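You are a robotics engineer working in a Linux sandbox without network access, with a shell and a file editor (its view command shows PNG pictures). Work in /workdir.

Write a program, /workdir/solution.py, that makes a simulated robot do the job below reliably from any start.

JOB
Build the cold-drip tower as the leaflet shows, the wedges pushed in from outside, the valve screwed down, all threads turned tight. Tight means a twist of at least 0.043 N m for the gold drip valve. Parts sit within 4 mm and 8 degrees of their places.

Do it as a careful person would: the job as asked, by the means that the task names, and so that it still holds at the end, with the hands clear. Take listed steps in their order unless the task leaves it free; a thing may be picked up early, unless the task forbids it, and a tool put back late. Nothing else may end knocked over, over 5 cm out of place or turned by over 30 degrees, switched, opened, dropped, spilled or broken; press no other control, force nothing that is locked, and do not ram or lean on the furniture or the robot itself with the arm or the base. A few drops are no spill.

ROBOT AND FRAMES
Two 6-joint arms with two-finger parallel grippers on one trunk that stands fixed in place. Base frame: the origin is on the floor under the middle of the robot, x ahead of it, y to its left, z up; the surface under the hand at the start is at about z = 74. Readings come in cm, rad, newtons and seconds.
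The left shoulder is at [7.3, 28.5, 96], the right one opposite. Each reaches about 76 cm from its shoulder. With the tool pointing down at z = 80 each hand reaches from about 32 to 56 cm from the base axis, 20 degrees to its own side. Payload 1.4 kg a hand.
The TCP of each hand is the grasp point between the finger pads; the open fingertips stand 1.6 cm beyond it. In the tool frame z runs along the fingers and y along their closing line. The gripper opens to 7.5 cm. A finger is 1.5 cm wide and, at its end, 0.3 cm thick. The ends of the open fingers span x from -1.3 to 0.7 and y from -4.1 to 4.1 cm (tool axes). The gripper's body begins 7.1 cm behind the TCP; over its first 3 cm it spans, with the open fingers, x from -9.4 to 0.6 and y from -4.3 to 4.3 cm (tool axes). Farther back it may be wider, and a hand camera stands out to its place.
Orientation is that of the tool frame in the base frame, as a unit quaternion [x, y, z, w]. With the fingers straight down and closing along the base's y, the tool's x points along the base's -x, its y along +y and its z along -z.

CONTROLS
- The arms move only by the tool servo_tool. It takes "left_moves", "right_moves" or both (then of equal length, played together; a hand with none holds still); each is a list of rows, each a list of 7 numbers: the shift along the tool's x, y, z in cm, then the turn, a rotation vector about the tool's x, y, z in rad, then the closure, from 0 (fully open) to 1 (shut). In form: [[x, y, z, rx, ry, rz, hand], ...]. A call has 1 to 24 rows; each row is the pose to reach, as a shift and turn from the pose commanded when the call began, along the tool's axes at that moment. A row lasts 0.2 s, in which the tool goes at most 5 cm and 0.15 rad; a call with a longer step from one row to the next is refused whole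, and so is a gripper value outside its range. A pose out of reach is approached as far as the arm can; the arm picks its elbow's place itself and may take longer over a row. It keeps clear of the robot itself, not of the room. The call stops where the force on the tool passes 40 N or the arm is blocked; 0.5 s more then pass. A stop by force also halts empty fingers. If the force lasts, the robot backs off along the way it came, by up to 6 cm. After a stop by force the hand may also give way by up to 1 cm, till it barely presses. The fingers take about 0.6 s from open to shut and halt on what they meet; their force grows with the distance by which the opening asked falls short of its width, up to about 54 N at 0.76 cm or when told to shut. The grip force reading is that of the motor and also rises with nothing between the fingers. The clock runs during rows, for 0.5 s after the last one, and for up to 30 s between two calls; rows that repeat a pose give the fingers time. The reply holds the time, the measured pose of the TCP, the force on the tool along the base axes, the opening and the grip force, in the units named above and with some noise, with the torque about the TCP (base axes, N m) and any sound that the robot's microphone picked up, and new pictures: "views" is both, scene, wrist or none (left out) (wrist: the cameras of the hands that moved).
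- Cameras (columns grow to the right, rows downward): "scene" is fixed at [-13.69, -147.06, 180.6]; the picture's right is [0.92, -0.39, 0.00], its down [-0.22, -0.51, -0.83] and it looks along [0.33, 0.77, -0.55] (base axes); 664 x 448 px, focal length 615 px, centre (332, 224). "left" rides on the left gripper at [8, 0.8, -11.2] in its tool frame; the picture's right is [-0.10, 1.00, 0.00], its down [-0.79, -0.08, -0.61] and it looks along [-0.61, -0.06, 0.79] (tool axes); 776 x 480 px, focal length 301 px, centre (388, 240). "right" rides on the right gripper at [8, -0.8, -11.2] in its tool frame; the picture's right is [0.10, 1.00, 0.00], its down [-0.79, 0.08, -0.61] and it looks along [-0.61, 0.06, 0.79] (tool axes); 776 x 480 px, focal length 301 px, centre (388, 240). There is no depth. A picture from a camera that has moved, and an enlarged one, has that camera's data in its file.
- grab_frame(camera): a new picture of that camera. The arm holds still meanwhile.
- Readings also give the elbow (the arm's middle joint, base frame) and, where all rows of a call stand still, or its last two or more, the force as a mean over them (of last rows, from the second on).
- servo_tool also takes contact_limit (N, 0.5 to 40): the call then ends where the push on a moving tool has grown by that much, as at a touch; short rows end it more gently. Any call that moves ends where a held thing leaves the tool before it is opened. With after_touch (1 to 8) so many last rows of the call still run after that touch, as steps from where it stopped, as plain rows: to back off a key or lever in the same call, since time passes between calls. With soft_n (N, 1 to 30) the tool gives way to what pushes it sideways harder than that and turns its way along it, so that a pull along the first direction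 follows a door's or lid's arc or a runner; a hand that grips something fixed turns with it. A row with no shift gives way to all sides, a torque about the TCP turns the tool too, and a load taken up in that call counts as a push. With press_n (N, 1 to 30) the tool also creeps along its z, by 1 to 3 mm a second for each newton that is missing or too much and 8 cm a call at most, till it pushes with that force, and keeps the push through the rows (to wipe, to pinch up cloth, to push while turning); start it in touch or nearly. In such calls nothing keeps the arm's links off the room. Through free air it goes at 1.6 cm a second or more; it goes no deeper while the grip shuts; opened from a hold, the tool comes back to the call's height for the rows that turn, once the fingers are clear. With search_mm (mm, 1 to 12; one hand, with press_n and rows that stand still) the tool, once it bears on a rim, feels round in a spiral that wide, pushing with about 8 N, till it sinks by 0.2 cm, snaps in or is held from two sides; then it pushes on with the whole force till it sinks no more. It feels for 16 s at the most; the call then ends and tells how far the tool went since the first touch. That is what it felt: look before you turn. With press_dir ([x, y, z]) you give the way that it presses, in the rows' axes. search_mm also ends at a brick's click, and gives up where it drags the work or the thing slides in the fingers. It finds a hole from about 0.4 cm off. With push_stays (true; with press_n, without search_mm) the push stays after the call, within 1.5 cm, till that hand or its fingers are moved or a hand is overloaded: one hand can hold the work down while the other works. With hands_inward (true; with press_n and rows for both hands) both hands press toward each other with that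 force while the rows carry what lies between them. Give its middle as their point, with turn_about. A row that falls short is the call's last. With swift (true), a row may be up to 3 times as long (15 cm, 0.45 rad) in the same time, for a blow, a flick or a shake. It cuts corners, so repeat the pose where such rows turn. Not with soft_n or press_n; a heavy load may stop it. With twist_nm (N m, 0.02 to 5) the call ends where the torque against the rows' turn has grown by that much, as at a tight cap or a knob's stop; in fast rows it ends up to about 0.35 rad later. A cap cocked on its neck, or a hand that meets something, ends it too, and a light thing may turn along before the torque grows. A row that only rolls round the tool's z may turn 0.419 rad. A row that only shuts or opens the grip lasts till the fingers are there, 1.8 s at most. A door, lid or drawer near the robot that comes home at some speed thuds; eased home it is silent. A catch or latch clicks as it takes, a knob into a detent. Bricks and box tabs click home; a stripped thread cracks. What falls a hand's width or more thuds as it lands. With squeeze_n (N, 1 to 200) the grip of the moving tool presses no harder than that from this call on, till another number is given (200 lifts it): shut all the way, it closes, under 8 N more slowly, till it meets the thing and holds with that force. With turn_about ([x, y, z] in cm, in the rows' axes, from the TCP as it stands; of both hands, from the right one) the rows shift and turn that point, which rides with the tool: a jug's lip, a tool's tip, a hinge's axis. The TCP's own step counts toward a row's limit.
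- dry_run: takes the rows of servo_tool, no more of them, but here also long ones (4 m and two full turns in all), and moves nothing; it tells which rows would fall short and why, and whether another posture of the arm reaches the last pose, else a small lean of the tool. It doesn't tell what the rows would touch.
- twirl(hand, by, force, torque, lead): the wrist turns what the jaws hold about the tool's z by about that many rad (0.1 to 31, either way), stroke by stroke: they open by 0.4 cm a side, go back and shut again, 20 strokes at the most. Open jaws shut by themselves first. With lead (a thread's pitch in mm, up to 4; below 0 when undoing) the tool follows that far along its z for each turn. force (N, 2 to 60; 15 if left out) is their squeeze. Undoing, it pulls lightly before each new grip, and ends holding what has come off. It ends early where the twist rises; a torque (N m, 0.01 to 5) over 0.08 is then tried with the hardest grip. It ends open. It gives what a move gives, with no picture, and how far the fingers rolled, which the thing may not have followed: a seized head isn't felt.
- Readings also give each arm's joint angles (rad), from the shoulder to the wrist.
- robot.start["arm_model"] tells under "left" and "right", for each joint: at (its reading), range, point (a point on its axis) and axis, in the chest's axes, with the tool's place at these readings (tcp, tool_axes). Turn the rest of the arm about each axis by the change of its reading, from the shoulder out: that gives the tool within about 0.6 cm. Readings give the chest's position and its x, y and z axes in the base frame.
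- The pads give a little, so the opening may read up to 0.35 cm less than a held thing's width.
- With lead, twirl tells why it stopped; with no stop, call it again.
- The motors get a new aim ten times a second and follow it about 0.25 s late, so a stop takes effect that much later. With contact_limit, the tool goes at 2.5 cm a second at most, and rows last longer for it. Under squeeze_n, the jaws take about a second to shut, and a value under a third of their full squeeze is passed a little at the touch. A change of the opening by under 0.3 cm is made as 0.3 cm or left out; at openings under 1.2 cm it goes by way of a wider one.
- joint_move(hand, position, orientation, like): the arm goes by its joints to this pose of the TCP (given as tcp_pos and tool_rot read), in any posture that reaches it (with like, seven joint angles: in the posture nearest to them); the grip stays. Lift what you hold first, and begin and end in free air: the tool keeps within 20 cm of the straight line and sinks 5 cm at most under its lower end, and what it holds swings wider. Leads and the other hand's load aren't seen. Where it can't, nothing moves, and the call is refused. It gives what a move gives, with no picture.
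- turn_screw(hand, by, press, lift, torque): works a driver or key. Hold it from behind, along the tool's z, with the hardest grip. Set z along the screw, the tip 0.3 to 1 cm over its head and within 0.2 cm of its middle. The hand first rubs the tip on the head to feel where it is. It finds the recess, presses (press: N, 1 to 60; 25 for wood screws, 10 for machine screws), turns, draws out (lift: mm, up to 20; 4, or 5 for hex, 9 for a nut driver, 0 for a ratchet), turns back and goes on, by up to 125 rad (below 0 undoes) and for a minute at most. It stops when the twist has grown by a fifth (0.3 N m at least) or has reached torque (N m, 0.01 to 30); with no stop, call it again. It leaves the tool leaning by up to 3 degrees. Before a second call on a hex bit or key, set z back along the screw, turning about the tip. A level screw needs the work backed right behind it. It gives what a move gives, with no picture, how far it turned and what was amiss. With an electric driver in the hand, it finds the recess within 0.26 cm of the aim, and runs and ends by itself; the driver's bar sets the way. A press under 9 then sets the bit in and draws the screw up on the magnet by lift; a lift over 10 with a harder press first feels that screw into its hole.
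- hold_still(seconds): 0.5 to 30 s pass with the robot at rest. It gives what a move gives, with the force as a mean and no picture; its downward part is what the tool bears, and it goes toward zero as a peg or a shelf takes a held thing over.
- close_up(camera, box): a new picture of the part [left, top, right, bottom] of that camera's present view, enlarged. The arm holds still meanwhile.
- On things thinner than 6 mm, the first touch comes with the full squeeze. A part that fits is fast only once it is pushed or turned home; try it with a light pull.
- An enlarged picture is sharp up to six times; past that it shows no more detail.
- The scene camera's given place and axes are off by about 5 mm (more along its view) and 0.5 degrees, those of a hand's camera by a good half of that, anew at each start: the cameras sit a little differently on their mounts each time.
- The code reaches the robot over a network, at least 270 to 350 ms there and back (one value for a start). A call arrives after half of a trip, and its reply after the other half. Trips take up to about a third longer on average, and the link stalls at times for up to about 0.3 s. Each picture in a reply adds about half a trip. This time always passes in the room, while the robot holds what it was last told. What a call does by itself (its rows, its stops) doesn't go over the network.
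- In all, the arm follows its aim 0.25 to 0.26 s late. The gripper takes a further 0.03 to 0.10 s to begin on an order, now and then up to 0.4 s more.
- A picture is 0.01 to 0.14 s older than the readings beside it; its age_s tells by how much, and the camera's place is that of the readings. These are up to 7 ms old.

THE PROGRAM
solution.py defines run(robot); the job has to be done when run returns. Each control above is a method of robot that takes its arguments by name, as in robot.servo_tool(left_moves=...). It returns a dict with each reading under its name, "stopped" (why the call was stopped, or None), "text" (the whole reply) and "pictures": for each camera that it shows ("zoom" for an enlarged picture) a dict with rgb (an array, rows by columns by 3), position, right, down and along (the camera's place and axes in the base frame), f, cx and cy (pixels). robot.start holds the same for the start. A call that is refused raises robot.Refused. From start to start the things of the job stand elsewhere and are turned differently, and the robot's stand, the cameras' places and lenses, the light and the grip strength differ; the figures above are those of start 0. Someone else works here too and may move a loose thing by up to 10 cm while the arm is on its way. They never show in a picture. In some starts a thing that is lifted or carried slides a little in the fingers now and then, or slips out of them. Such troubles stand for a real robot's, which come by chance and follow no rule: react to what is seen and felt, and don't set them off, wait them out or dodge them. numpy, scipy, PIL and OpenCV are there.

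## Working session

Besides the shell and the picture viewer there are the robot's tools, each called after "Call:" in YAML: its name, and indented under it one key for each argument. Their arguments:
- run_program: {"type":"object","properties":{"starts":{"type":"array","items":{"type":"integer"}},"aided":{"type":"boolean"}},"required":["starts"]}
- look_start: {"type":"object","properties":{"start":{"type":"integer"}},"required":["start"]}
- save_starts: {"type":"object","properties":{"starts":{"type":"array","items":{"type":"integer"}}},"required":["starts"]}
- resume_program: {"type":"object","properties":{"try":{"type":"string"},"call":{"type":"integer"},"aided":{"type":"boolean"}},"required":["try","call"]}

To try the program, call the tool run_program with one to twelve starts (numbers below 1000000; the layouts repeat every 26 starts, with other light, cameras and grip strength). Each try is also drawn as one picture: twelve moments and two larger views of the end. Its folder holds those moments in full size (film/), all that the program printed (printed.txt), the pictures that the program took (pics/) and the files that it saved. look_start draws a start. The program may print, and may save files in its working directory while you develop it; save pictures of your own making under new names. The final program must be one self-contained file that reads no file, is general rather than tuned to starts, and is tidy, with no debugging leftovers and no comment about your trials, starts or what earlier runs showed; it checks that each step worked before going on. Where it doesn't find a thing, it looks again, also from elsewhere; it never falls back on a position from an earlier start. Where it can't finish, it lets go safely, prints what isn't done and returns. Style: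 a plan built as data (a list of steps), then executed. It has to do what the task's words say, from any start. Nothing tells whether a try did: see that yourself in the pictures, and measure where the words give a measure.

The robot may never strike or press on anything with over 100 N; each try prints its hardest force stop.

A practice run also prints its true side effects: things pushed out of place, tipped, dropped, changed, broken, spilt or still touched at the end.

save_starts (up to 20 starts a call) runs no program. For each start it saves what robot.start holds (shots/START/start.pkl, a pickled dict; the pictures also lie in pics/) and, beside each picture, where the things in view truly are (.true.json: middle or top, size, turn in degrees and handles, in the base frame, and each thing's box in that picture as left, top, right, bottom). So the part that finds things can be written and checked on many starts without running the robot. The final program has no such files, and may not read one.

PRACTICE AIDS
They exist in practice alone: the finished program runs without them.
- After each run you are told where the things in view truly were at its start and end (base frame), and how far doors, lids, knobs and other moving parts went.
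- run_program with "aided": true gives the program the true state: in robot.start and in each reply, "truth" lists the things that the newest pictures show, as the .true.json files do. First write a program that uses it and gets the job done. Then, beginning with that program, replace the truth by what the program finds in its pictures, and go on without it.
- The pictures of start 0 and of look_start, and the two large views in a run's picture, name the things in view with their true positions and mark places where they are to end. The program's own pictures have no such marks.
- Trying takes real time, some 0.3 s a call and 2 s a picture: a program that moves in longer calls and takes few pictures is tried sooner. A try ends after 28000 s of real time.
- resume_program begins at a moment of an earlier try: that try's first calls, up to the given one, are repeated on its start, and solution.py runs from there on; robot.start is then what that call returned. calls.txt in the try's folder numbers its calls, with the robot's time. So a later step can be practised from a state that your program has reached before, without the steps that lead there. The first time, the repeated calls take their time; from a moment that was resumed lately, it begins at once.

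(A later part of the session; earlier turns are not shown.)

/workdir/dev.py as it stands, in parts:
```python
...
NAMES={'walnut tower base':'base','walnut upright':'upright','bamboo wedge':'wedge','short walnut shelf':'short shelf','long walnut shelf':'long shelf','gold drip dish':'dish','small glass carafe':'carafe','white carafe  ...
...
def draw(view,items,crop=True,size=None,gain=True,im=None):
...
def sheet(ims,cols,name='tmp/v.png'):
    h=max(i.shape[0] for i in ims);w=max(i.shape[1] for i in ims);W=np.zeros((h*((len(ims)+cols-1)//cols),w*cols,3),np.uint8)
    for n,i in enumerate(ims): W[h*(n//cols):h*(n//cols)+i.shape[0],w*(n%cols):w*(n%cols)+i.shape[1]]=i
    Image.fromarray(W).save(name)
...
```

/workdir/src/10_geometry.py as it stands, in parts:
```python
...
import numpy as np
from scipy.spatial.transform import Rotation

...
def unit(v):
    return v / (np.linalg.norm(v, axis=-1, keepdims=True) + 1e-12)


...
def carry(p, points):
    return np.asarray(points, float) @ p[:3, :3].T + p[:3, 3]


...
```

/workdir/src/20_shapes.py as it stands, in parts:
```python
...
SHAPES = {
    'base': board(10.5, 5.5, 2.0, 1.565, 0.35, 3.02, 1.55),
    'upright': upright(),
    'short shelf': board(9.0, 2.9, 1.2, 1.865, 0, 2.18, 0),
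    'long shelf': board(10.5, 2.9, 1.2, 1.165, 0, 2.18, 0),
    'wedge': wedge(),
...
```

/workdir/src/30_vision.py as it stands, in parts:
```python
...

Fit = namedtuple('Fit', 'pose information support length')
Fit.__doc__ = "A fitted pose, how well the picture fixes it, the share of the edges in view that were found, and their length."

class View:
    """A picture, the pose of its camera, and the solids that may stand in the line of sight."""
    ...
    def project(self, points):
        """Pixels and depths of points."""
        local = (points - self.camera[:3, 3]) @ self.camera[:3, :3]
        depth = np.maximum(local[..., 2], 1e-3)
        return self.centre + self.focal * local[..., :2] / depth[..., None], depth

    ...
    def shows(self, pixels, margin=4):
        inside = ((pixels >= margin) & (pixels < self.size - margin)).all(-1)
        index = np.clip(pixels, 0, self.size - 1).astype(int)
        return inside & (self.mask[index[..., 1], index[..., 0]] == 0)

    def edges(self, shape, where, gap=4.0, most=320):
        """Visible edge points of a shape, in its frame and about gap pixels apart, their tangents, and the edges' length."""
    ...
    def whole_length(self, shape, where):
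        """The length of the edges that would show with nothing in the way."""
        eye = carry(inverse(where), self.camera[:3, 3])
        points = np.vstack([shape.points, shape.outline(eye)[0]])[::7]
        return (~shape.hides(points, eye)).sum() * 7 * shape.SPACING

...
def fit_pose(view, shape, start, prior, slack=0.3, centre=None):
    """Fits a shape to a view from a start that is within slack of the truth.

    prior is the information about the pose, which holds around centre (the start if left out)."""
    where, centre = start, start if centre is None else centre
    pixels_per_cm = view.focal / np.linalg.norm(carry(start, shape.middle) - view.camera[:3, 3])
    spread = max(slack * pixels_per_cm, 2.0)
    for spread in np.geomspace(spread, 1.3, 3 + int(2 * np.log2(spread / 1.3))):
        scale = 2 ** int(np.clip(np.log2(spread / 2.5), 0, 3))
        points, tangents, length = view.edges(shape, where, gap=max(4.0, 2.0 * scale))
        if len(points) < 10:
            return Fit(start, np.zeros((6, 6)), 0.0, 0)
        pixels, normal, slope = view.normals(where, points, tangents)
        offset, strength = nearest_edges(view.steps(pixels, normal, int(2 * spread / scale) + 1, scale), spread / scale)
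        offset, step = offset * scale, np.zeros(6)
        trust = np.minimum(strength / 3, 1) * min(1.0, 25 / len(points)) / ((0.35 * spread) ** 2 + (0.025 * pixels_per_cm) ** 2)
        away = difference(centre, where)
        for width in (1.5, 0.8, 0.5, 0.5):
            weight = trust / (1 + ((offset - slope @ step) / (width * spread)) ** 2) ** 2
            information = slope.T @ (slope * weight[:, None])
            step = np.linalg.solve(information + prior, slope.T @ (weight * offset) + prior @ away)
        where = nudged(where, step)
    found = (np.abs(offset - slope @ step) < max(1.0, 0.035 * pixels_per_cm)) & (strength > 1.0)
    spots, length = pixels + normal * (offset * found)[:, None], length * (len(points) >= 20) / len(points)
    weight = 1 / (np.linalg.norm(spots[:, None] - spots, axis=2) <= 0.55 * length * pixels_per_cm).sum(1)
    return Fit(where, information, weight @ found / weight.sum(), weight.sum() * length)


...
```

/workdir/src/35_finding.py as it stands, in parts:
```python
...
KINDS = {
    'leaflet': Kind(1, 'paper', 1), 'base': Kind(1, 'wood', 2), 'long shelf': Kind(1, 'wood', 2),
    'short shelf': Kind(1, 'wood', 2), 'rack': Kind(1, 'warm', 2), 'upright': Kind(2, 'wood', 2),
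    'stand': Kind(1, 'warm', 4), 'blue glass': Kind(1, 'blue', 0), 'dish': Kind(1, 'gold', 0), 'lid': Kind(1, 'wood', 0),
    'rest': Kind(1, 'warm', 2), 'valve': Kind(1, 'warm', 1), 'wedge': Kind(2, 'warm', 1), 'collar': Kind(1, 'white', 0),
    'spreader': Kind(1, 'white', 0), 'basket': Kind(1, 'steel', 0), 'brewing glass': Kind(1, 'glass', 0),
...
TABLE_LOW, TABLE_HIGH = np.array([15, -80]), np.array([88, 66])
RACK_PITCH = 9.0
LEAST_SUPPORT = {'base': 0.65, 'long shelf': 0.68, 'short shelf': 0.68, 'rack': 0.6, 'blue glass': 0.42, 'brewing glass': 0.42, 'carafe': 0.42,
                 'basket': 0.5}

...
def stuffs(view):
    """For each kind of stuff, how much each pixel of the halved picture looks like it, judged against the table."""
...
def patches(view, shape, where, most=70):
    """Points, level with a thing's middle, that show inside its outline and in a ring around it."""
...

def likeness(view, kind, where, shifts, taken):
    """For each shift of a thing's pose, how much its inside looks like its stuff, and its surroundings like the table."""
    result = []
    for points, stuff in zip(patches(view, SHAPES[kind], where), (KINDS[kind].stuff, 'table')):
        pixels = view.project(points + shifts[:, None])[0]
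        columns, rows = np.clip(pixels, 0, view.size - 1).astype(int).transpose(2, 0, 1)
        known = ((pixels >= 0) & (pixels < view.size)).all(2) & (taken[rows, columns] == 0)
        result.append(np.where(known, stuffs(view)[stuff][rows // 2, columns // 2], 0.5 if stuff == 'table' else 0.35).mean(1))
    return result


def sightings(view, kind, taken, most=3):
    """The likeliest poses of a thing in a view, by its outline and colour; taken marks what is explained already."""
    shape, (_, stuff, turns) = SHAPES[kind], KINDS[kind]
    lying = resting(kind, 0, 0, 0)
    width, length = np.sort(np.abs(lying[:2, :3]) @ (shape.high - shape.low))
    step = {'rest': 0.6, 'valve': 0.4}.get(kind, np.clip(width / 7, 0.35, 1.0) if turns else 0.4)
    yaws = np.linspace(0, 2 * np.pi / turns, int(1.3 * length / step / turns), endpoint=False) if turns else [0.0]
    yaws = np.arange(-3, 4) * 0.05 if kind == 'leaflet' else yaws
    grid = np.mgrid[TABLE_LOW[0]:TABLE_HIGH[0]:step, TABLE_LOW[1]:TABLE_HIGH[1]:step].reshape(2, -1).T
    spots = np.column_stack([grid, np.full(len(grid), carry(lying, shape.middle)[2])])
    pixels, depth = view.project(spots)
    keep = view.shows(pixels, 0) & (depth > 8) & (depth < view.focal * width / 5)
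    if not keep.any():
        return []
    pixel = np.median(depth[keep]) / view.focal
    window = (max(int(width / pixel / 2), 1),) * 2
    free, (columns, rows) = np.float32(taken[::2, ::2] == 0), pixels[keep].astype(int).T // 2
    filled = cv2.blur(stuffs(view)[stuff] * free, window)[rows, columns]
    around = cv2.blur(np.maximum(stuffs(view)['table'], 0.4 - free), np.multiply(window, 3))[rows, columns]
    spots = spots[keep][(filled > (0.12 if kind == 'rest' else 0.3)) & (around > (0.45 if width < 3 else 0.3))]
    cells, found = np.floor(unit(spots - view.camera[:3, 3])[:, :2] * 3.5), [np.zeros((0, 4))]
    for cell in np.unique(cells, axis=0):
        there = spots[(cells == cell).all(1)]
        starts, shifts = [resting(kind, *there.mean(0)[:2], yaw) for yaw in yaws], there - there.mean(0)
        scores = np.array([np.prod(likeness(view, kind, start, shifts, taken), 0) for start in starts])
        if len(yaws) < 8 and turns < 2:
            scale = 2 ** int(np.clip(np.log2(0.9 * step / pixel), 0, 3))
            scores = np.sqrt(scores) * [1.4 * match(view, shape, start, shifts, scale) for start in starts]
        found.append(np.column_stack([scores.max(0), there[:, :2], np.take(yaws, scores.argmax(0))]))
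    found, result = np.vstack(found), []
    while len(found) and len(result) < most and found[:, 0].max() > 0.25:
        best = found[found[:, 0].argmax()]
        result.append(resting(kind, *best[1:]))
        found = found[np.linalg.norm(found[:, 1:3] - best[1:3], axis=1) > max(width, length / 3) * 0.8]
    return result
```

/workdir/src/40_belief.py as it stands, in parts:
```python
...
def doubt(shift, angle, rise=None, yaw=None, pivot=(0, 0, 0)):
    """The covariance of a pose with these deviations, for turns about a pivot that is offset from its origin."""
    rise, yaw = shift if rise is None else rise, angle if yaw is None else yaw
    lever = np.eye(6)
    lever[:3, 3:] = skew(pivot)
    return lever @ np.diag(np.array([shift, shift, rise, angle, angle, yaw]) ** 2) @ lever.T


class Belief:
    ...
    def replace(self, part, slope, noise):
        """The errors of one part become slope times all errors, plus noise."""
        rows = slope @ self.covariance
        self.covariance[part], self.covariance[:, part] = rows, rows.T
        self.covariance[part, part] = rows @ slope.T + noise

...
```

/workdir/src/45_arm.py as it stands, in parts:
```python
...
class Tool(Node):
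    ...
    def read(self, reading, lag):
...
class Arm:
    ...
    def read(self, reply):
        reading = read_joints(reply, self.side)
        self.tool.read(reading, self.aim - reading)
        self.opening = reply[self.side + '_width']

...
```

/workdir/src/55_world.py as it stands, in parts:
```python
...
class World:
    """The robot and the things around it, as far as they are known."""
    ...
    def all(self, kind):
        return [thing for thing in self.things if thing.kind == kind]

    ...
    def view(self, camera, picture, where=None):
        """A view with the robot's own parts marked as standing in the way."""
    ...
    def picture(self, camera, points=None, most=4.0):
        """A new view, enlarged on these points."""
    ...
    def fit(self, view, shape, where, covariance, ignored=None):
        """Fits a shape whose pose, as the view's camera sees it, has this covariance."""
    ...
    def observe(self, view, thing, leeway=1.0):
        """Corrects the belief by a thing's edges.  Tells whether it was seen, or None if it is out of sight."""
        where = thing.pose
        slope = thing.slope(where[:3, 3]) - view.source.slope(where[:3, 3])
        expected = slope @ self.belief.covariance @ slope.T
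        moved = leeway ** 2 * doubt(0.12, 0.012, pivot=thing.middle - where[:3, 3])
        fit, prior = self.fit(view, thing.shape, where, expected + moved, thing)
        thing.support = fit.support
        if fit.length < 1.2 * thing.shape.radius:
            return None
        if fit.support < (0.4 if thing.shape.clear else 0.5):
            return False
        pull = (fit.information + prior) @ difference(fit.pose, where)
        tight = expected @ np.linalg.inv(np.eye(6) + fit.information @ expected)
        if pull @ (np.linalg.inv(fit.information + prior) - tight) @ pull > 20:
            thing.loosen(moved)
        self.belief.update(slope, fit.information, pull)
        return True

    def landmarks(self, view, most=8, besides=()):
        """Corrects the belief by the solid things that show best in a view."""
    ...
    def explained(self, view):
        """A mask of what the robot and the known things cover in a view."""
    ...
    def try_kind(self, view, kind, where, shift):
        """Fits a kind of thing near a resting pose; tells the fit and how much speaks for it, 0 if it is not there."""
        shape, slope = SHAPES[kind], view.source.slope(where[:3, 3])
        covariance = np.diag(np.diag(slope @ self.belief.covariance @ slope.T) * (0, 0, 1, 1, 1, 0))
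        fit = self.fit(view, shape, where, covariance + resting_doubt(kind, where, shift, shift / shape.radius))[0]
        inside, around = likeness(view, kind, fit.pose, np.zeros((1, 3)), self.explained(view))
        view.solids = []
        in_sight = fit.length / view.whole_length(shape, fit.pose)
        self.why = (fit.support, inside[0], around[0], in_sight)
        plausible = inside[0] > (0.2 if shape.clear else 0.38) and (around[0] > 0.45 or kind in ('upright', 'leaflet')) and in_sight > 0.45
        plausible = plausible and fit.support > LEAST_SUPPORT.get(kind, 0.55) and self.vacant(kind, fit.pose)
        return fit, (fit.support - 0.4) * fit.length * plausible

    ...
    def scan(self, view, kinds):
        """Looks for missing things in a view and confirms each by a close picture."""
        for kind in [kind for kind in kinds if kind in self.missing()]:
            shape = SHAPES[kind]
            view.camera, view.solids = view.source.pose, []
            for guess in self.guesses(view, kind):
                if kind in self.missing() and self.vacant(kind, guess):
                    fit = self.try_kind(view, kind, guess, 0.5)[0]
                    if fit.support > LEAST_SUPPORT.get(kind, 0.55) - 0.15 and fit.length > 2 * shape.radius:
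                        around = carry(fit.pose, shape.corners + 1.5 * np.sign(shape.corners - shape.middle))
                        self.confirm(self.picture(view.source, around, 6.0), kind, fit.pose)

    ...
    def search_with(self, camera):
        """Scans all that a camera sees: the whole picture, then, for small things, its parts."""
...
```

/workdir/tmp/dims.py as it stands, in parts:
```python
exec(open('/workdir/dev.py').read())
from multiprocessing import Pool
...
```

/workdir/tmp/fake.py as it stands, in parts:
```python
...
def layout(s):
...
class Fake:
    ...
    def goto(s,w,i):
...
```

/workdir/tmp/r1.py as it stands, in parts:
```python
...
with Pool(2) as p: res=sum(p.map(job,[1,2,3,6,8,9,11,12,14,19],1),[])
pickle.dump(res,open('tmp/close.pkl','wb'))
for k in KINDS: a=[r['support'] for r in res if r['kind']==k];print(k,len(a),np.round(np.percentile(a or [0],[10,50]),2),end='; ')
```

```bash
cd /workdir && python3 - <<'EOF'
s=open('/workdir/src/55_world.py').read()
s=s.replace("""        plausible = plausible and fit.support >""","""        if KINDS[kind].stuff == 'white':
            column, row = np.clip(view.project(carry(fit.pose, WHITE_MIDDLES[kind] * Z))[0], 0, view.size - 1).astype(int) // 2
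            plausible = plausible and (stuffs(view)['white'][row, column] > 0.5) == (kind == 'spreader')
        plausible = plausible and fit.support >""")
open('/workdir/src/55_world.py','w').write(s)
s=open('/workdir/src/35_finding.py').read()
s=s.replace("RACK_PITCH = 9.0\n","RACK_PITCH = 9.0\nWHITE_MIDDLES = {'collar': 1.1, 'spreader': 2.0}\n")
open('/workdir/src/35_finding.py','w').write(s)
EOF
cat > tmp/s7.py <<'EOF'
exec(open('/workdir/tmp/fake.py').read())
ims=[]
for s,i,kind in eval(sys.argv[1]):
    R=Fake(s);w=World(R);R.goto(w,0);w.search_with(w.scene)
    R.goto(w,i);cam=w.scene if i==0 else [a for a in w.arms if a.side==R.o['cam']][0].camera;v=w.picture(cam);w.landmarks(v);v.camera=cam.pose;v.solids=[]
    G=sightings(v,kind,w.explained(v));F=[w.try_kind(v,kind,g,.5)[0] for g in G];print(s,i,[round(f.support,2) for f in F],[(t['centre'],t['tilt']) for k,m,t in R.truth if k==kind])
    v.solids=[];ims.append(draw(v,[(SHAPES[kind],f.pose) for f in F],crop=False,size=660)[:420])
sheet(ims,3)
EOF
python3 tmp/s7.py "[(3,0,'short shelf'),(9,0,'short shelf'),(12,0,'short shelf'),(3,2,'short shelf'),(9,2,'short shelf'),(12,2,'short shelf')]"
```

```text
3 0 [np.float64(0.53), np.float64(0.49), np.float64(0.51)] [([24.7, 7.0, 75.8], 0)]
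9 0 [np.float64(0.48), np.float64(0.32), np.float64(0.43)] [([24.5, 27.9, 75.8], 0)]
12 0 [np.float64(0.3), np.float64(0.52), np.float64(0.32)] [([26.2, 41.3, 75.5], 12)]
3 2 [np.float64(0.33), np.float64(0.24), np.float64(0.21)] [([24.7, 7.0, 75.8], 0)]
9 2 [np.float64(0.38), np.float64(0.34), np.float64(0.48)] [([24.5, 27.9, 75.8], 0)]
12 2 [np.float64(0.24), np.float64(0.15), np.float64(0.16)] [([26.2, 41.3, 75.5], 12)]
```

View /workdir/tmp/v.png

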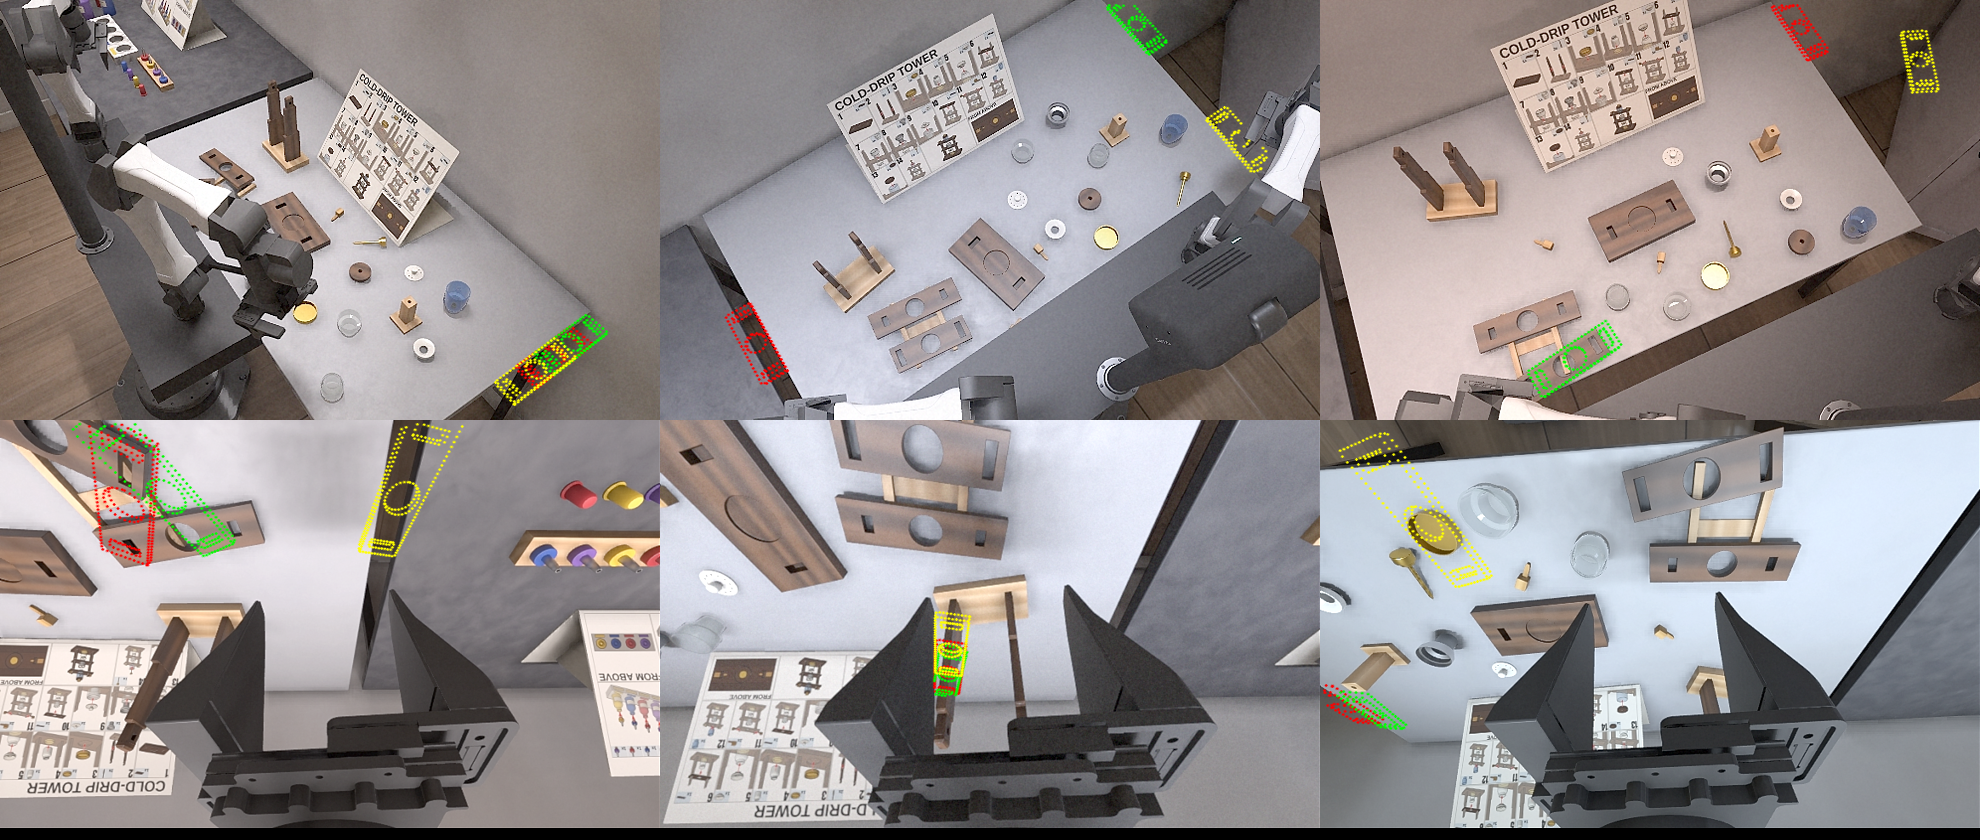

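```bash
cd /workdir && cat > tmp/s8.py <<'EOF'
exec(open('/workdir/tmp/fake.py').read())
from multiprocessing import Pool
def job(s):
    R=Fake(s);w=World(R);R.goto(w,0);w.search_with(w.scene);R.out=None;w.robot=None
    pickle.dump(w,open(f'tmp/w{s}.pkl','wb'))
import __main__
if len(sys.argv)<2:
    with Pool(2) as p:p.map(job,[1,2,3,6,8,9,11,12,14,19],1)
ob=World.observe
def obs(self,v,t,*a):
    r=ob(self,v,t,*a);o.append('%s%d%s'%(t.kind[:2],t.support*100,{True:'',False:'!',None:'?'}[r]));return r
World.observe=obs
for s in (1,2,3,6,8,9,11,12,14):
    R=Fake(s);w=pickle.load(open(f'tmp/w{s}.pkl','rb'));w.robot=R
    for i in (1,2,5,6):
        o=[];R.goto(w,i);a=[a for a in w.arms if a.side==R.o['cam']][0];v=w.picture(a.camera);w.landmarks(v);print(s,i,*o,np.round(a.tool.errors[0]*1000).astype(int))
EOF
python3 tmp/s8.py
```

```text
1 1 lo99 up100 up99 ra100 re93 st90 di95 ba77 [ -2 -16   2 -17 -27  -8]
1 2 sh82 re96 lo99 up94 ra96 ba83? [  4   3 -10 -21 -32 -15]
1 5 sh80 re91 lo88 ba74 ra96 li68 up0? sp63 [-1  2  2 39 -6 11]
1 6 lo70 up85 ra91 up95 di78 ba68 we89 we84 [-13  -8   9  45   2  23]
2 1 ba97 sh90 re99 up96 ra95 lo88 ba70 di90 [  3  -4   1  18 -12 -23]
2 2 ba96 lo94 re98 sh92 we86 ra92 up100? st75 [ -1   4   2  29 -21 -19]
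2 5 ba97 re98 lo92 sh98 st83 ra95 up96 we89 [ -7  -1   0 -21  -1 -21]
2 6 ba97 sh95 up83 ra96 ba89 di73 up94 st91 [ -6   5   3 -12   8 -26]
3 1 ba97 lo82 up95 ra97 st86 up100 di97 we76 [  9 -15   9 -52  21  15]
3 2 ba92 lo80 up71 ra88 up95 we68 [  8  11   0 -52  13  18]
3 5 ba96 lo68 ra96 up0? we88 li62 up75 va58 [ -3   1  -2  11 -29 -18]
3 6 ba94 up69 ra91 di67 up62 lo48! st97 li80 [  4   1   0  18 -31 -22]
6 1 ba81 lo99 up95 up79 re95 ra97 st96 di76 [  3  -2   0  10  37 -37]
6 2 sh94 lo98 re95 ba99 ra97 up100 up98 di73 [  0   0   1  12  37 -35]
6 5 ba79 lo88 sh86 re88 st95 ba75 up50 di68 [ -2   9   2  36 -26   2]
6 6 ba88 lo83 st95 di67 ba75 we80 we76 va80 [ -4  -4  22  40 -29   5]
8 1 ba97 lo92 re96 up78 up95 ra95 sh100? st90 [ -2   1  -5 -31  24   8]
8 2 ba94 sh96 re96 lo96 ra100 ba72 up100? up77 [ -6  14  -8 -32  22   8]
8 5 ba96 sh93 re92 lo84 st96 ba83 we0? we82 [  2 -21   9 -88   9 -12]
8 6 ba92 st99 up96 ra95 we92 we90 up94? va86 [ -6   9 -17 -91  21  -6]
9 1 ba93 ra81 st92 di81 ba77 we93 we20! lo100? [-6 15 -4 -4 28  8]
9 2 ba90 lo94 ra91 we22? sp86 we0? [-17   9  13   7  24  16]
9 5 ba94 lo89 ra81 st0? ba72 we0? we0? sp73 [ 14  -6  -2 -36 -15  19]
9 6 ba91 st95 ba74 we77 di61 co88 li78 sp71 [  1  -6  -3 -34  -7  37]
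11 1 ba92 lo96 re95 up95 sh89 ra100 up99 st85 [  3 -15   4   4 -30  36]
11 2 ba90 sh93 re93 lo95 up99 ba82 ra97 we86 [ 16  10  -4  -4 -49  25]
11 5 ba88 sh87 re100 lo92 st98 di81 ba78 ra98 [ 11  -8   0 -41 -28  19]
11 6 ba93 st89 lo99 ba80 up98 di87 ra90 we88 [ -3   4  -4 -45 -21  38]
12 1 ba97 up93 ra98 st94 up100 ba78 we84 we89 [-14   7   6  51  30 -38]
12 2 ba96 lo94 st94 ba87 we96 ra97 we80 up78? [-12  -1  15  64  23 -40]
12 5 ba96 lo77 st99 ba80 we94 ra97 co78 va89 [  1   0  -7  19 -14  18]
12 6 ba95 ba75 li87 va84 co77 sp86 ra90? we92? [-4 11 -7 18 -7 24]
14 1 ba81 up82 lo90 up91 ra98 re0? st83 we90 [  0 -20  -1 -46  19   8]
14 2 ba86 sh87 re91 lo93 up98 ra97 we85 up100? [  4   5 -17 -56  17   0]
14 5 ba97 sh96 re81 lo90 st95 ra97 ba81 up60 [ 7  8  2  6  9 39]
14 6 ba96 st98 ra93 ba81 up85 we82 va85 li72 [-5 12 11 12 24 50]
```

```bash
cd /workdir && cat > tmp/s9.py <<'EOF'
exec(open('/workdir/tmp/fake.py').read())
ims=[]
for s,i in eval(sys.argv[1]):
    R=Fake(s);w=pickle.load(open(f'tmp/w{s}.pkl','rb'));w.robot=R
    R.goto(w,i);cam=w.scene if i==0 else [a for a in w.arms if a.side==R.o['cam']][0].camera;v=w.picture(cam);w.landmarks(v);v.camera=cam.pose;v.solids=[]
    M=stuffs(v);ims+=[cv2.resize(v.rgb,M['wood'].shape[::-1],interpolation=cv2.INTER_AREA),(np.dstack([M['wood'],M['table']*.6,M['white']])*255).astype(np.uint8)]
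sheet(ims,4)
EOF
python3 tmp/s9.py "[(12,2),(9,2),(12,0),(9,0),(3,1),(3,5)]"
```

```text
(no output)
```

View /workdir/tmp/v.png

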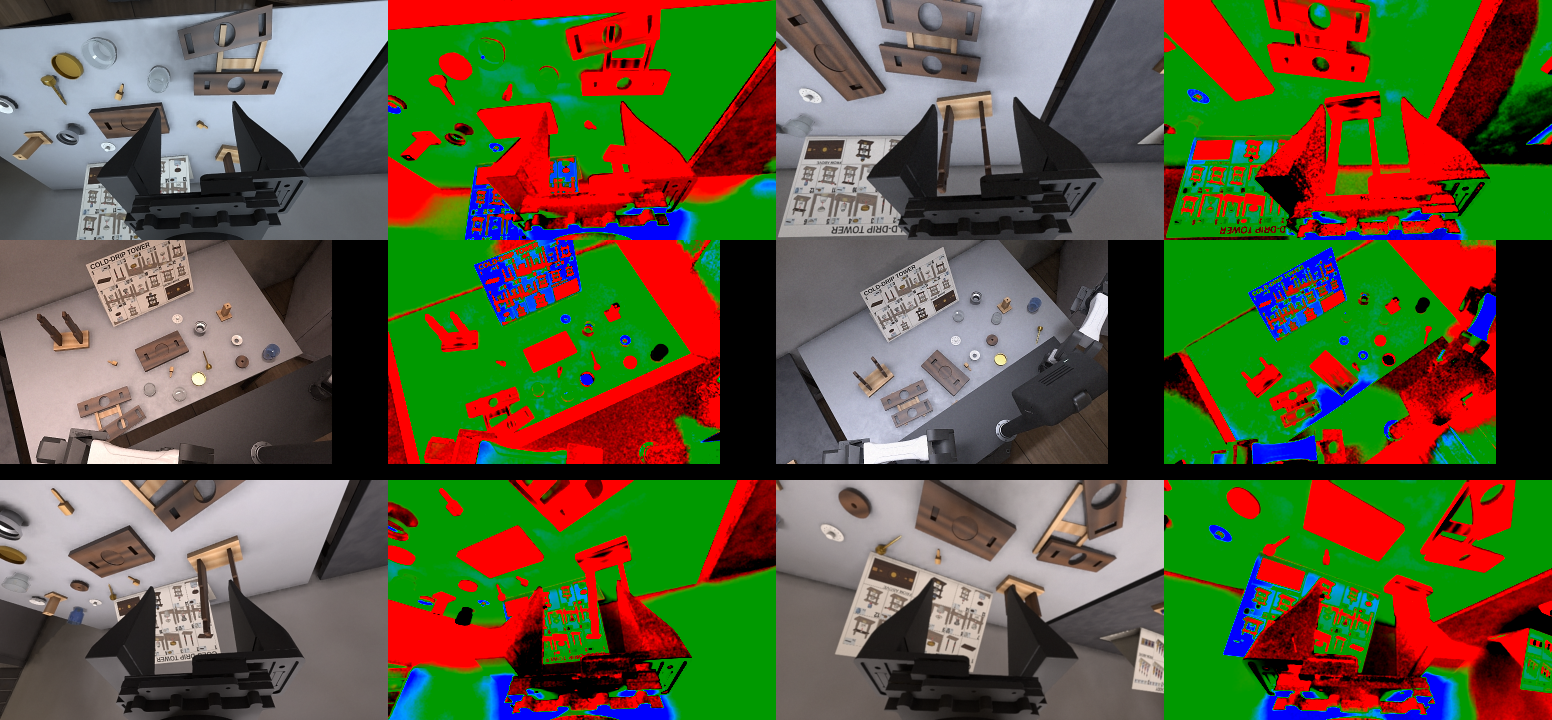

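```bash
cd /workdir && python3 - <<'EOF'
s=open('/workdir/src/35_finding.py').read()
a=s.index("    grid = np.mgrid[TABLE_LOW");b=s.index("    cells, found =")
s=s[:a]+'''    xs, ys = np.mgrid[TABLE_LOW[0]:TABLE_HIGH[0]:step, TABLE_LOW[1]:TABLE_HIGH[1]:step]
    spots = np.dstack([xs, ys, np.full(xs.shape, carry(lying, shape.middle)[2])])
    depth, window = view.project(spots)[1], (int(width / step) | 1,) * 2
    filled = cv2.blur(sampled(view, stuff, spots, taken, 0), window)
    around = cv2.blur(sampled(view, 'table', spots, taken, 0.4), np.multiply(window, 3))
    spots = spots[(filled > (0.12 if kind == 'rest' else 0.3)) & (around > (0.45 if width < 3 else 0.2))
                  & (depth > 8) & (depth < view.focal * width / 5)]
'''+s[b:]
s=s.replace("""            scale = 2 ** int(np.clip(np.log2(0.9 * step / pixel), 0, 3))""","""            scale = 2 ** int(np.clip(np.log2(0.9 * step * view.focal / view.project(there.mean(0))[1]), 0, 3))""")
a=s.index("def likeness");b=s.index("def sightings")
s=s[:a]+'''def sampled(view, stuff, points, taken, unknown):
    """How much the picture looks like a stuff at these points."""
    pixels = view.project(points)[0]
    columns, rows = np.moveaxis(np.clip(pixels, 0, view.size - 1).astype(int), -1, 0)
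    known = (np.abs(pixels - view.size / 2) < view.size / 2).all(-1) & (taken[rows, columns] == 0)
    return np.where(known, stuffs(view)[stuff][rows // 2, columns // 2], unknown)


def likeness(view, kind, where, shifts, taken):
    """For each shift of a thing's pose, how much its inside looks like its stuff, and its surroundings like the table."""
    inside, around = (points + shifts[:, None] for points in patches(view, SHAPES[kind], where))
    return sampled(view, KINDS[kind].stuff, inside, taken, 0.35).mean(1), sampled(view, 'table', around, taken, 0.5).mean(1)


'''+s[b:]
s=s.replace("def sightings(view, kind, taken, most=3)","def sightings(view, kind, taken, most=4)")
open('/workdir/src/35_finding.py','w').write(s)
s=open('/workdir/src/30_vision.py').read()
s=s.replace("'pose information support length')","'pose information support length share')")
s=s.replace('''Fit.__doc__ = "A fitted pose, how well the picture fixes it, the share of the edges in view that were found, and their length."''','''Fit.__doc__ = """A fitted pose and how well the picture fixes it; the part of the edges in sight that was found,
their length, and what share they are of the thing's edges."""''')
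s=s.replace("return Fit(start, np.zeros((6, 6)), 0.0, 0)","return Fit(start, np.zeros((6, 6)), 0.0, 0.0, 0.0)")
s=s.replace("""    spots, length = pixels + normal * (offset * found)[:, None], length * (len(points) >= 20) / len(points)
    weight = 1 / (np.linalg.norm(spots[:, None] - spots, axis=2) <= 0.55 * length * pixels_per_cm).sum(1)
    return Fit(where, information, weight @ found / weight.sum(), weight.sum() * length)""","""    spots, apart = pixels + normal * (offset * found)[:, None], length / len(points)
    weight = 1 / (cdist(spots, spots) <= 0.55 * apart * pixels_per_cm).sum(1)
    share = (len(points) >= 20) * length / view.whole_length(shape, where)
    return Fit(where, information, weight @ found / weight.sum(), weight.sum() * apart, share)""")
open('/workdir/src/30_vision.py','w').write(s)
s=open('/workdir/src/10_geometry.py').read()
s=s.replace("from scipy.spatial.transform","from scipy.spatial.distance import cdist\nfrom scipy.spatial.transform")
open('/workdir/src/10_geometry.py','w').write(s)
s=open('/workdir/src/55_world.py').read()
s=s.replace("        if fit.length < 1.2 * thing.shape.radius:\n","        if fit.share < 0.1 or fit.length < 2:\n")
s=s.replace("""        view.solids = []
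        in_sight = fit.length / view.whole_length(shape, fit.pose)
        self.why = (fit.support, inside[0], around[0], in_sight)""","""        self.why = (fit.support, inside[0], around[0], fit.share)""").replace("and in_sight > 0.45","and fit.share > 0.45")
s=s.replace("- 0.15 and fit.length > 2 * shape.radius:","- 0.15 and fit.share > 0.25:")
s=s.replace("""            column, row = np.clip(view.project(carry(fit.pose, WHITE_MIDDLES[kind] * Z))[0], 0, view.size - 1).astype(int) // 2
            plausible = plausible and (stuffs(view)['white'][row, column] > 0.5) == (kind == 'spreader')
""","""            middle = sampled(view, 'white', carry(fit.pose, WHITE_MIDDLES[kind] * Z), view.mask, 0)
            plausible = plausible and (middle > 0.5) == (kind == 'spreader')
""")
s=s.replace("""            view.camera, view.solids = view.source.pose, []
            for guess""","""            view.camera, view.solids = view.source.pose, []
            for guess""")
open('/workdir/src/55_world.py','w').write(s)
s=open('/workdir/src/35_finding.py').read()
s=s.replace("'basket': 0.5}","'basket': 0.5, 'wedge': 0.58, 'valve': 0.5}")
open('/workdir/src/35_finding.py','w').write(s)
EOF
python3 tmp/s6.py [0,5,6,1,2,7,3,8,4] | cut -c1-330
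```

```text
1 19s n75 [3, 3, 1, 1, 1, 1, 1, 0] [] missing []
2 32s n123 [2, 1, 1, 1, 1, 1, 1, 1, 1] [] missing ['valve']
3 19s n97 [4, 2, 1, 1, 1, 1, 1, 1, 1] [] missing ['wedge']
6 11s n25 [0] [] missing []
8 14s n33 [1, 0] [] missing []
9 26s n111 [3, 3, 3, 3, 3, 3, 3, 3, 3] [] missing ['short shelf', 'rest', 'wedge']
11 12s n21 [0] [] missing []
12 18s n45 [2, 1, 1, 1, 1, 1, 1, 1, 1] [] missing ['short shelf']
14 13s n35 [1, 0] [] missing []
19 23s n71 [12, 6, 1, 0] [] missing []
leaflet | ok 10 [61.6   0.95  0.98  0.55  0.83] | lost | false
base | ok 10 [50.01  0.83  0.75  0.87  0.95] | lost 1:base 78/34/97/97 m0.0 19:base 64/88/91/95 m0.0 | false
long shelf | ok 10 [54.26  0.89  0.72  0.69  0.99] | lost | false 3:short 75/57/57/63 m27.6
short shelf | ok 8 [33.36  0.84  0.53  0.66  0.61] | lost 9:short 73/85/44/79 m0.0 9:short 92/32/47/73 m0.0 12:short 83/18/50/98 m0.0 19:short 67/84/85/100 m0.0 | false 1:long  75/82/77/99 m40.0 9:long  75/39/46/98 m38.0 11:long  72/66/53/100 m37.9 12:long  73/86/52/99 m37.0
rack | ok 10 [26.52  0.78  0.94  0.68  1.  ] | lost | false
upright | ok 20 [15.57  0.7   0.51  0.65  0.95] | lost | false
stand | ok 10 [18.26  0.8   0.89  0.83  0.95] | lost 19:- 24/74/60/100 m-0.0 19:- 86/52/65/28 m0.0 19:- 34/55/88/52 m-0.0 19:- 26/36/77/100 m-0.0 | false
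blue glass | ok 10 [22.5   0.72  0.68  0.92  0.98] | lost | false
dish | ok 10 [16.99  0.82  0.76  0.93  0.92] | lost 8:dish 59/2/97/95 m0.0 8:dish 60/5/98/95 m0.0 12:dish 85/25/100/100 m0.0 12:dish 85/27/100/100 m0.0 12:dish 85/25/100/100 m0.0 | false
lid | ok 10 [9.52 0.75 0.92 0.97 0.97] | lost | false
rest | ok 9 [20.84  0.67  0.61  0.61  0.5 ] | lost 3:- 14/32/79/99 m-0.0 9:- 43/54/67/63 m0.0 9:- 19/36/73/76 m-0.0 | false
valve | ok 9 [5.97 0.64 0.75 0.81 0.89] | lost 2:valve 47/68/85/91 m0.0 2:valve 35/41/72/88 m-0.0 2:valve 32/35/74/88 m-0.0 | false
wedge | ok 18 [4.91 0.68 0.85 0.99 0.72] | lost 3:wedge 38/89/100/97 m-0.0 3:wedge 40/94/100/97 m0.0 3:wedge 56/81/98/101 m0.0 3:wedge 26/71/95/98 m-0.0 3:wedge 53/80/98/101 m0.0 | false
collar | ok 10 [10.13  0.79  0.61  0.89  0.93] | lost 1:colla 47/60/94/100 m0.0 1:colla 48/60/95/100 m0.0 | false 3:sprea 69/65/100/101 m8.4 9:sprea 67/70/100/98 m7.7 11:sprea 67/74/100/98 m7.7 12:sprea 67/68/100/100 m7.7
spreader | ok 10 [6.69 0.65 0.65 0.97 0.94] | lost 2:sprea 51/89/100/94 m0.0 2:sprea 52/87/100/94 m0.0 2:sprea 52/86/100/94 m0.0 2:sprea 52/87/100/94 m0.0 19:sprea 91/68/100/98 m0.0 | false 12:colla 65/72/88/99 m7.0 14:colla 66/78/94/99 m6.9
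basket | ok 10 [15.16  0.65  0.55  0.8   0.96] | lost 1:baske 55/34/77/96 m0.0 | false
brewing glass | ok 10 [14.64  0.59  0.29  0.99  0.9 ] | lost | false 6:baske 44/23/91/90 m3.5
carafe | ok 10 [10.01  0.69  0.28  0.94  0.8 ] | lost | false 9:baske 42/42/98/99 m1.0 6:brewi 42/40/99/99 m0.9 14:baske 42/34/98/99 m0.8 12:baske 42/32/95/95 m0.8
```

```bash
cd /workdir && cat > tmp/s10.py <<'EOF'
exec(open('/workdir/tmp/fake.py').read())
ims=[]
for s,kind in ((2,'valve'),(3,'wedge')):
    R=Fake(s);w=pickle.load(open(f'tmp/w{s}.pkl','rb'));w.robot=R
    c=[(m,t) for k,m,t in R.truth if k==kind];print([t for m,t in c]);m=[m for m,t in c if not any(np.linalg.norm(m-x.middle)<3 for x in w.all(kind))][0]
    for i in (0,1,5,6,7,8):
        R.goto(w,i);cam=w.scene if i==0 else [a for a in w.arms if a.side==R.o['cam']][0].camera;v=w.picture(cam);w.landmarks(v)
        if not v.shows(View(cam.lens,cam.pose).project(m)[0]): continue
        v=w.picture(cam,m+np.array(list(itertools.product((-4,4),repeat=3)))*(1 if kind=='valve' else .6),10);ims.append(cv2.resize(v.rgb,(388,240)))
sheet(ims,5)
for s in range(20): print(s,[(t['centre'][2],t['tilt']) for t in layout(s) if NAMES.get(t['name']) in('valve','wedge') and (t['tilt'] not in (0,82) or t['centre'][2] not in(74.8,74.9))],[(t['name'],t['tilt']) for t in layout(s) if NAMES.get(t['name']) not in('valve','wedge','short shelf','long shelf') and t['tilt']],end=';')
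EOF
python3 tmp/s10.py
```

```text
[{'name': 'gold drip valve', 'centre': [62.6, -42.6, 75.3], 'size': [2.6, 2.6, 8.9], 'yaw': -171.0, 'tilt': 90, 'foot_top_z': [73.8, 76.8]}]
[{'name': 'bamboo wedge', 'centre': [27.0, -11.3, 74.9], 'size': [4.4, 1.6, 1.8], 'yaw': -16.0, 'tilt': 0, 'foot_top_z': [74.0, 75.8], 'box': [555, 48, 595, 99]}, {'name': 'bamboo wedge', 'centre': [53.8, -17.5, 74.9], 'size': [4.4, 1.6, 1.8], 'yaw': 14.0, 'tilt': 0, 'foot_top_z': [74.0, 75.8], 'box': [452, 249, 462, 278]}]
0 [] [];1 [] [];2 [(75.3, 90)] [];3 [] [];4 [] [];5 [] [];6 [] [];7 [] [];8 [] [];9 [] [];10 [] [];11 [] [];12 [] [];13 [] [];14 [] [];15 [] [];16 [(75.3, 90)] [];17 [] [];18 [] [];19 [] [];
```

View /workdir/tmp/v.png

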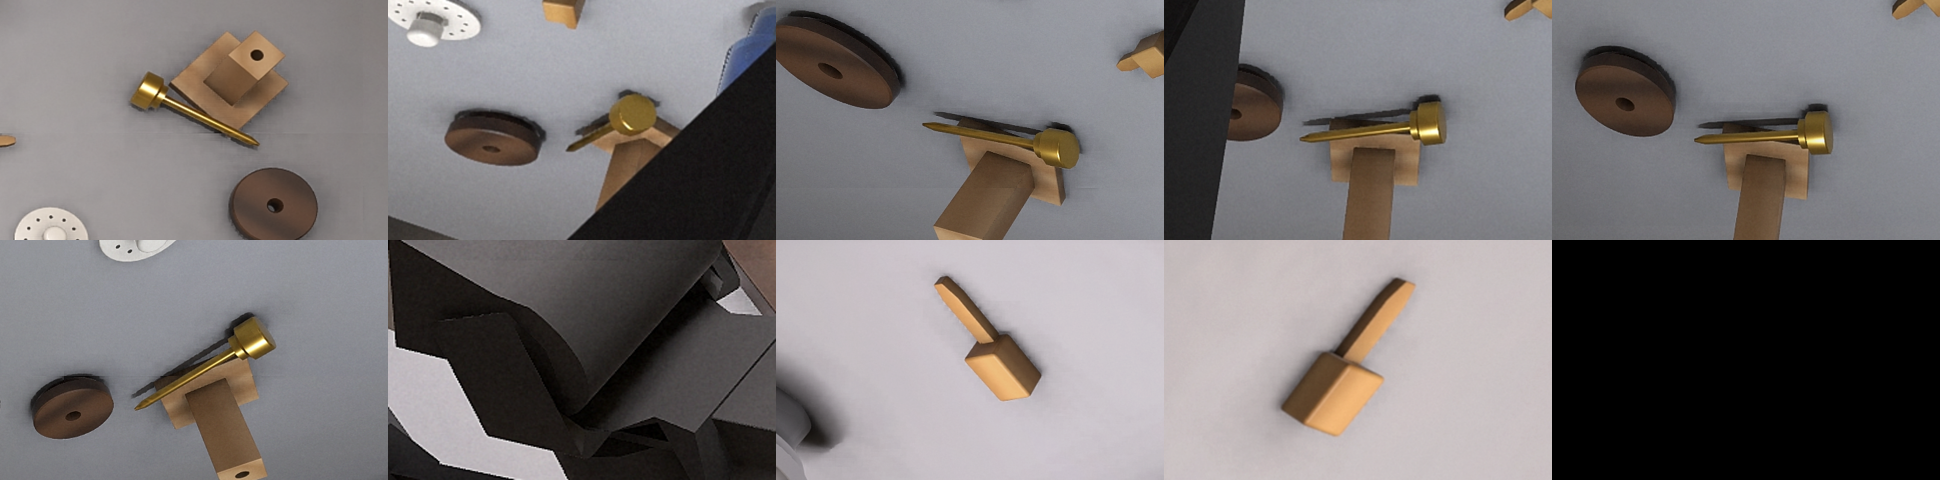

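```bash
cd /workdir && cat > tmp/r4.py <<'EOF'
exec(open('/workdir/dev.py').read())
res=pickle.load(open('tmp/close.pkl','rb'));ims=[];S=SHAPES['wedge']
L=sorted([r for r in res if r['kind']=='wedge' and r['i']],key=lambda r:unit(r['cam'][:3,3]-r['pose'][:3,3])[2])
for r in L[:12]:
    v=View(r['pic'],r['cam']);f=fit_pose(v,S,r['pose'],np.linalg.inv(doubt(.1,.003,.1,.05)),.1);im=draw(v,[(S,f.pose)],size=330);cv2.putText(im,'%d'%(f.support*100),(3,14),0,.5,(255,0,0));ims.append(im)
sheet(ims,6)
EOF
python3 tmp/r4.py
```

```text
(no output)
```

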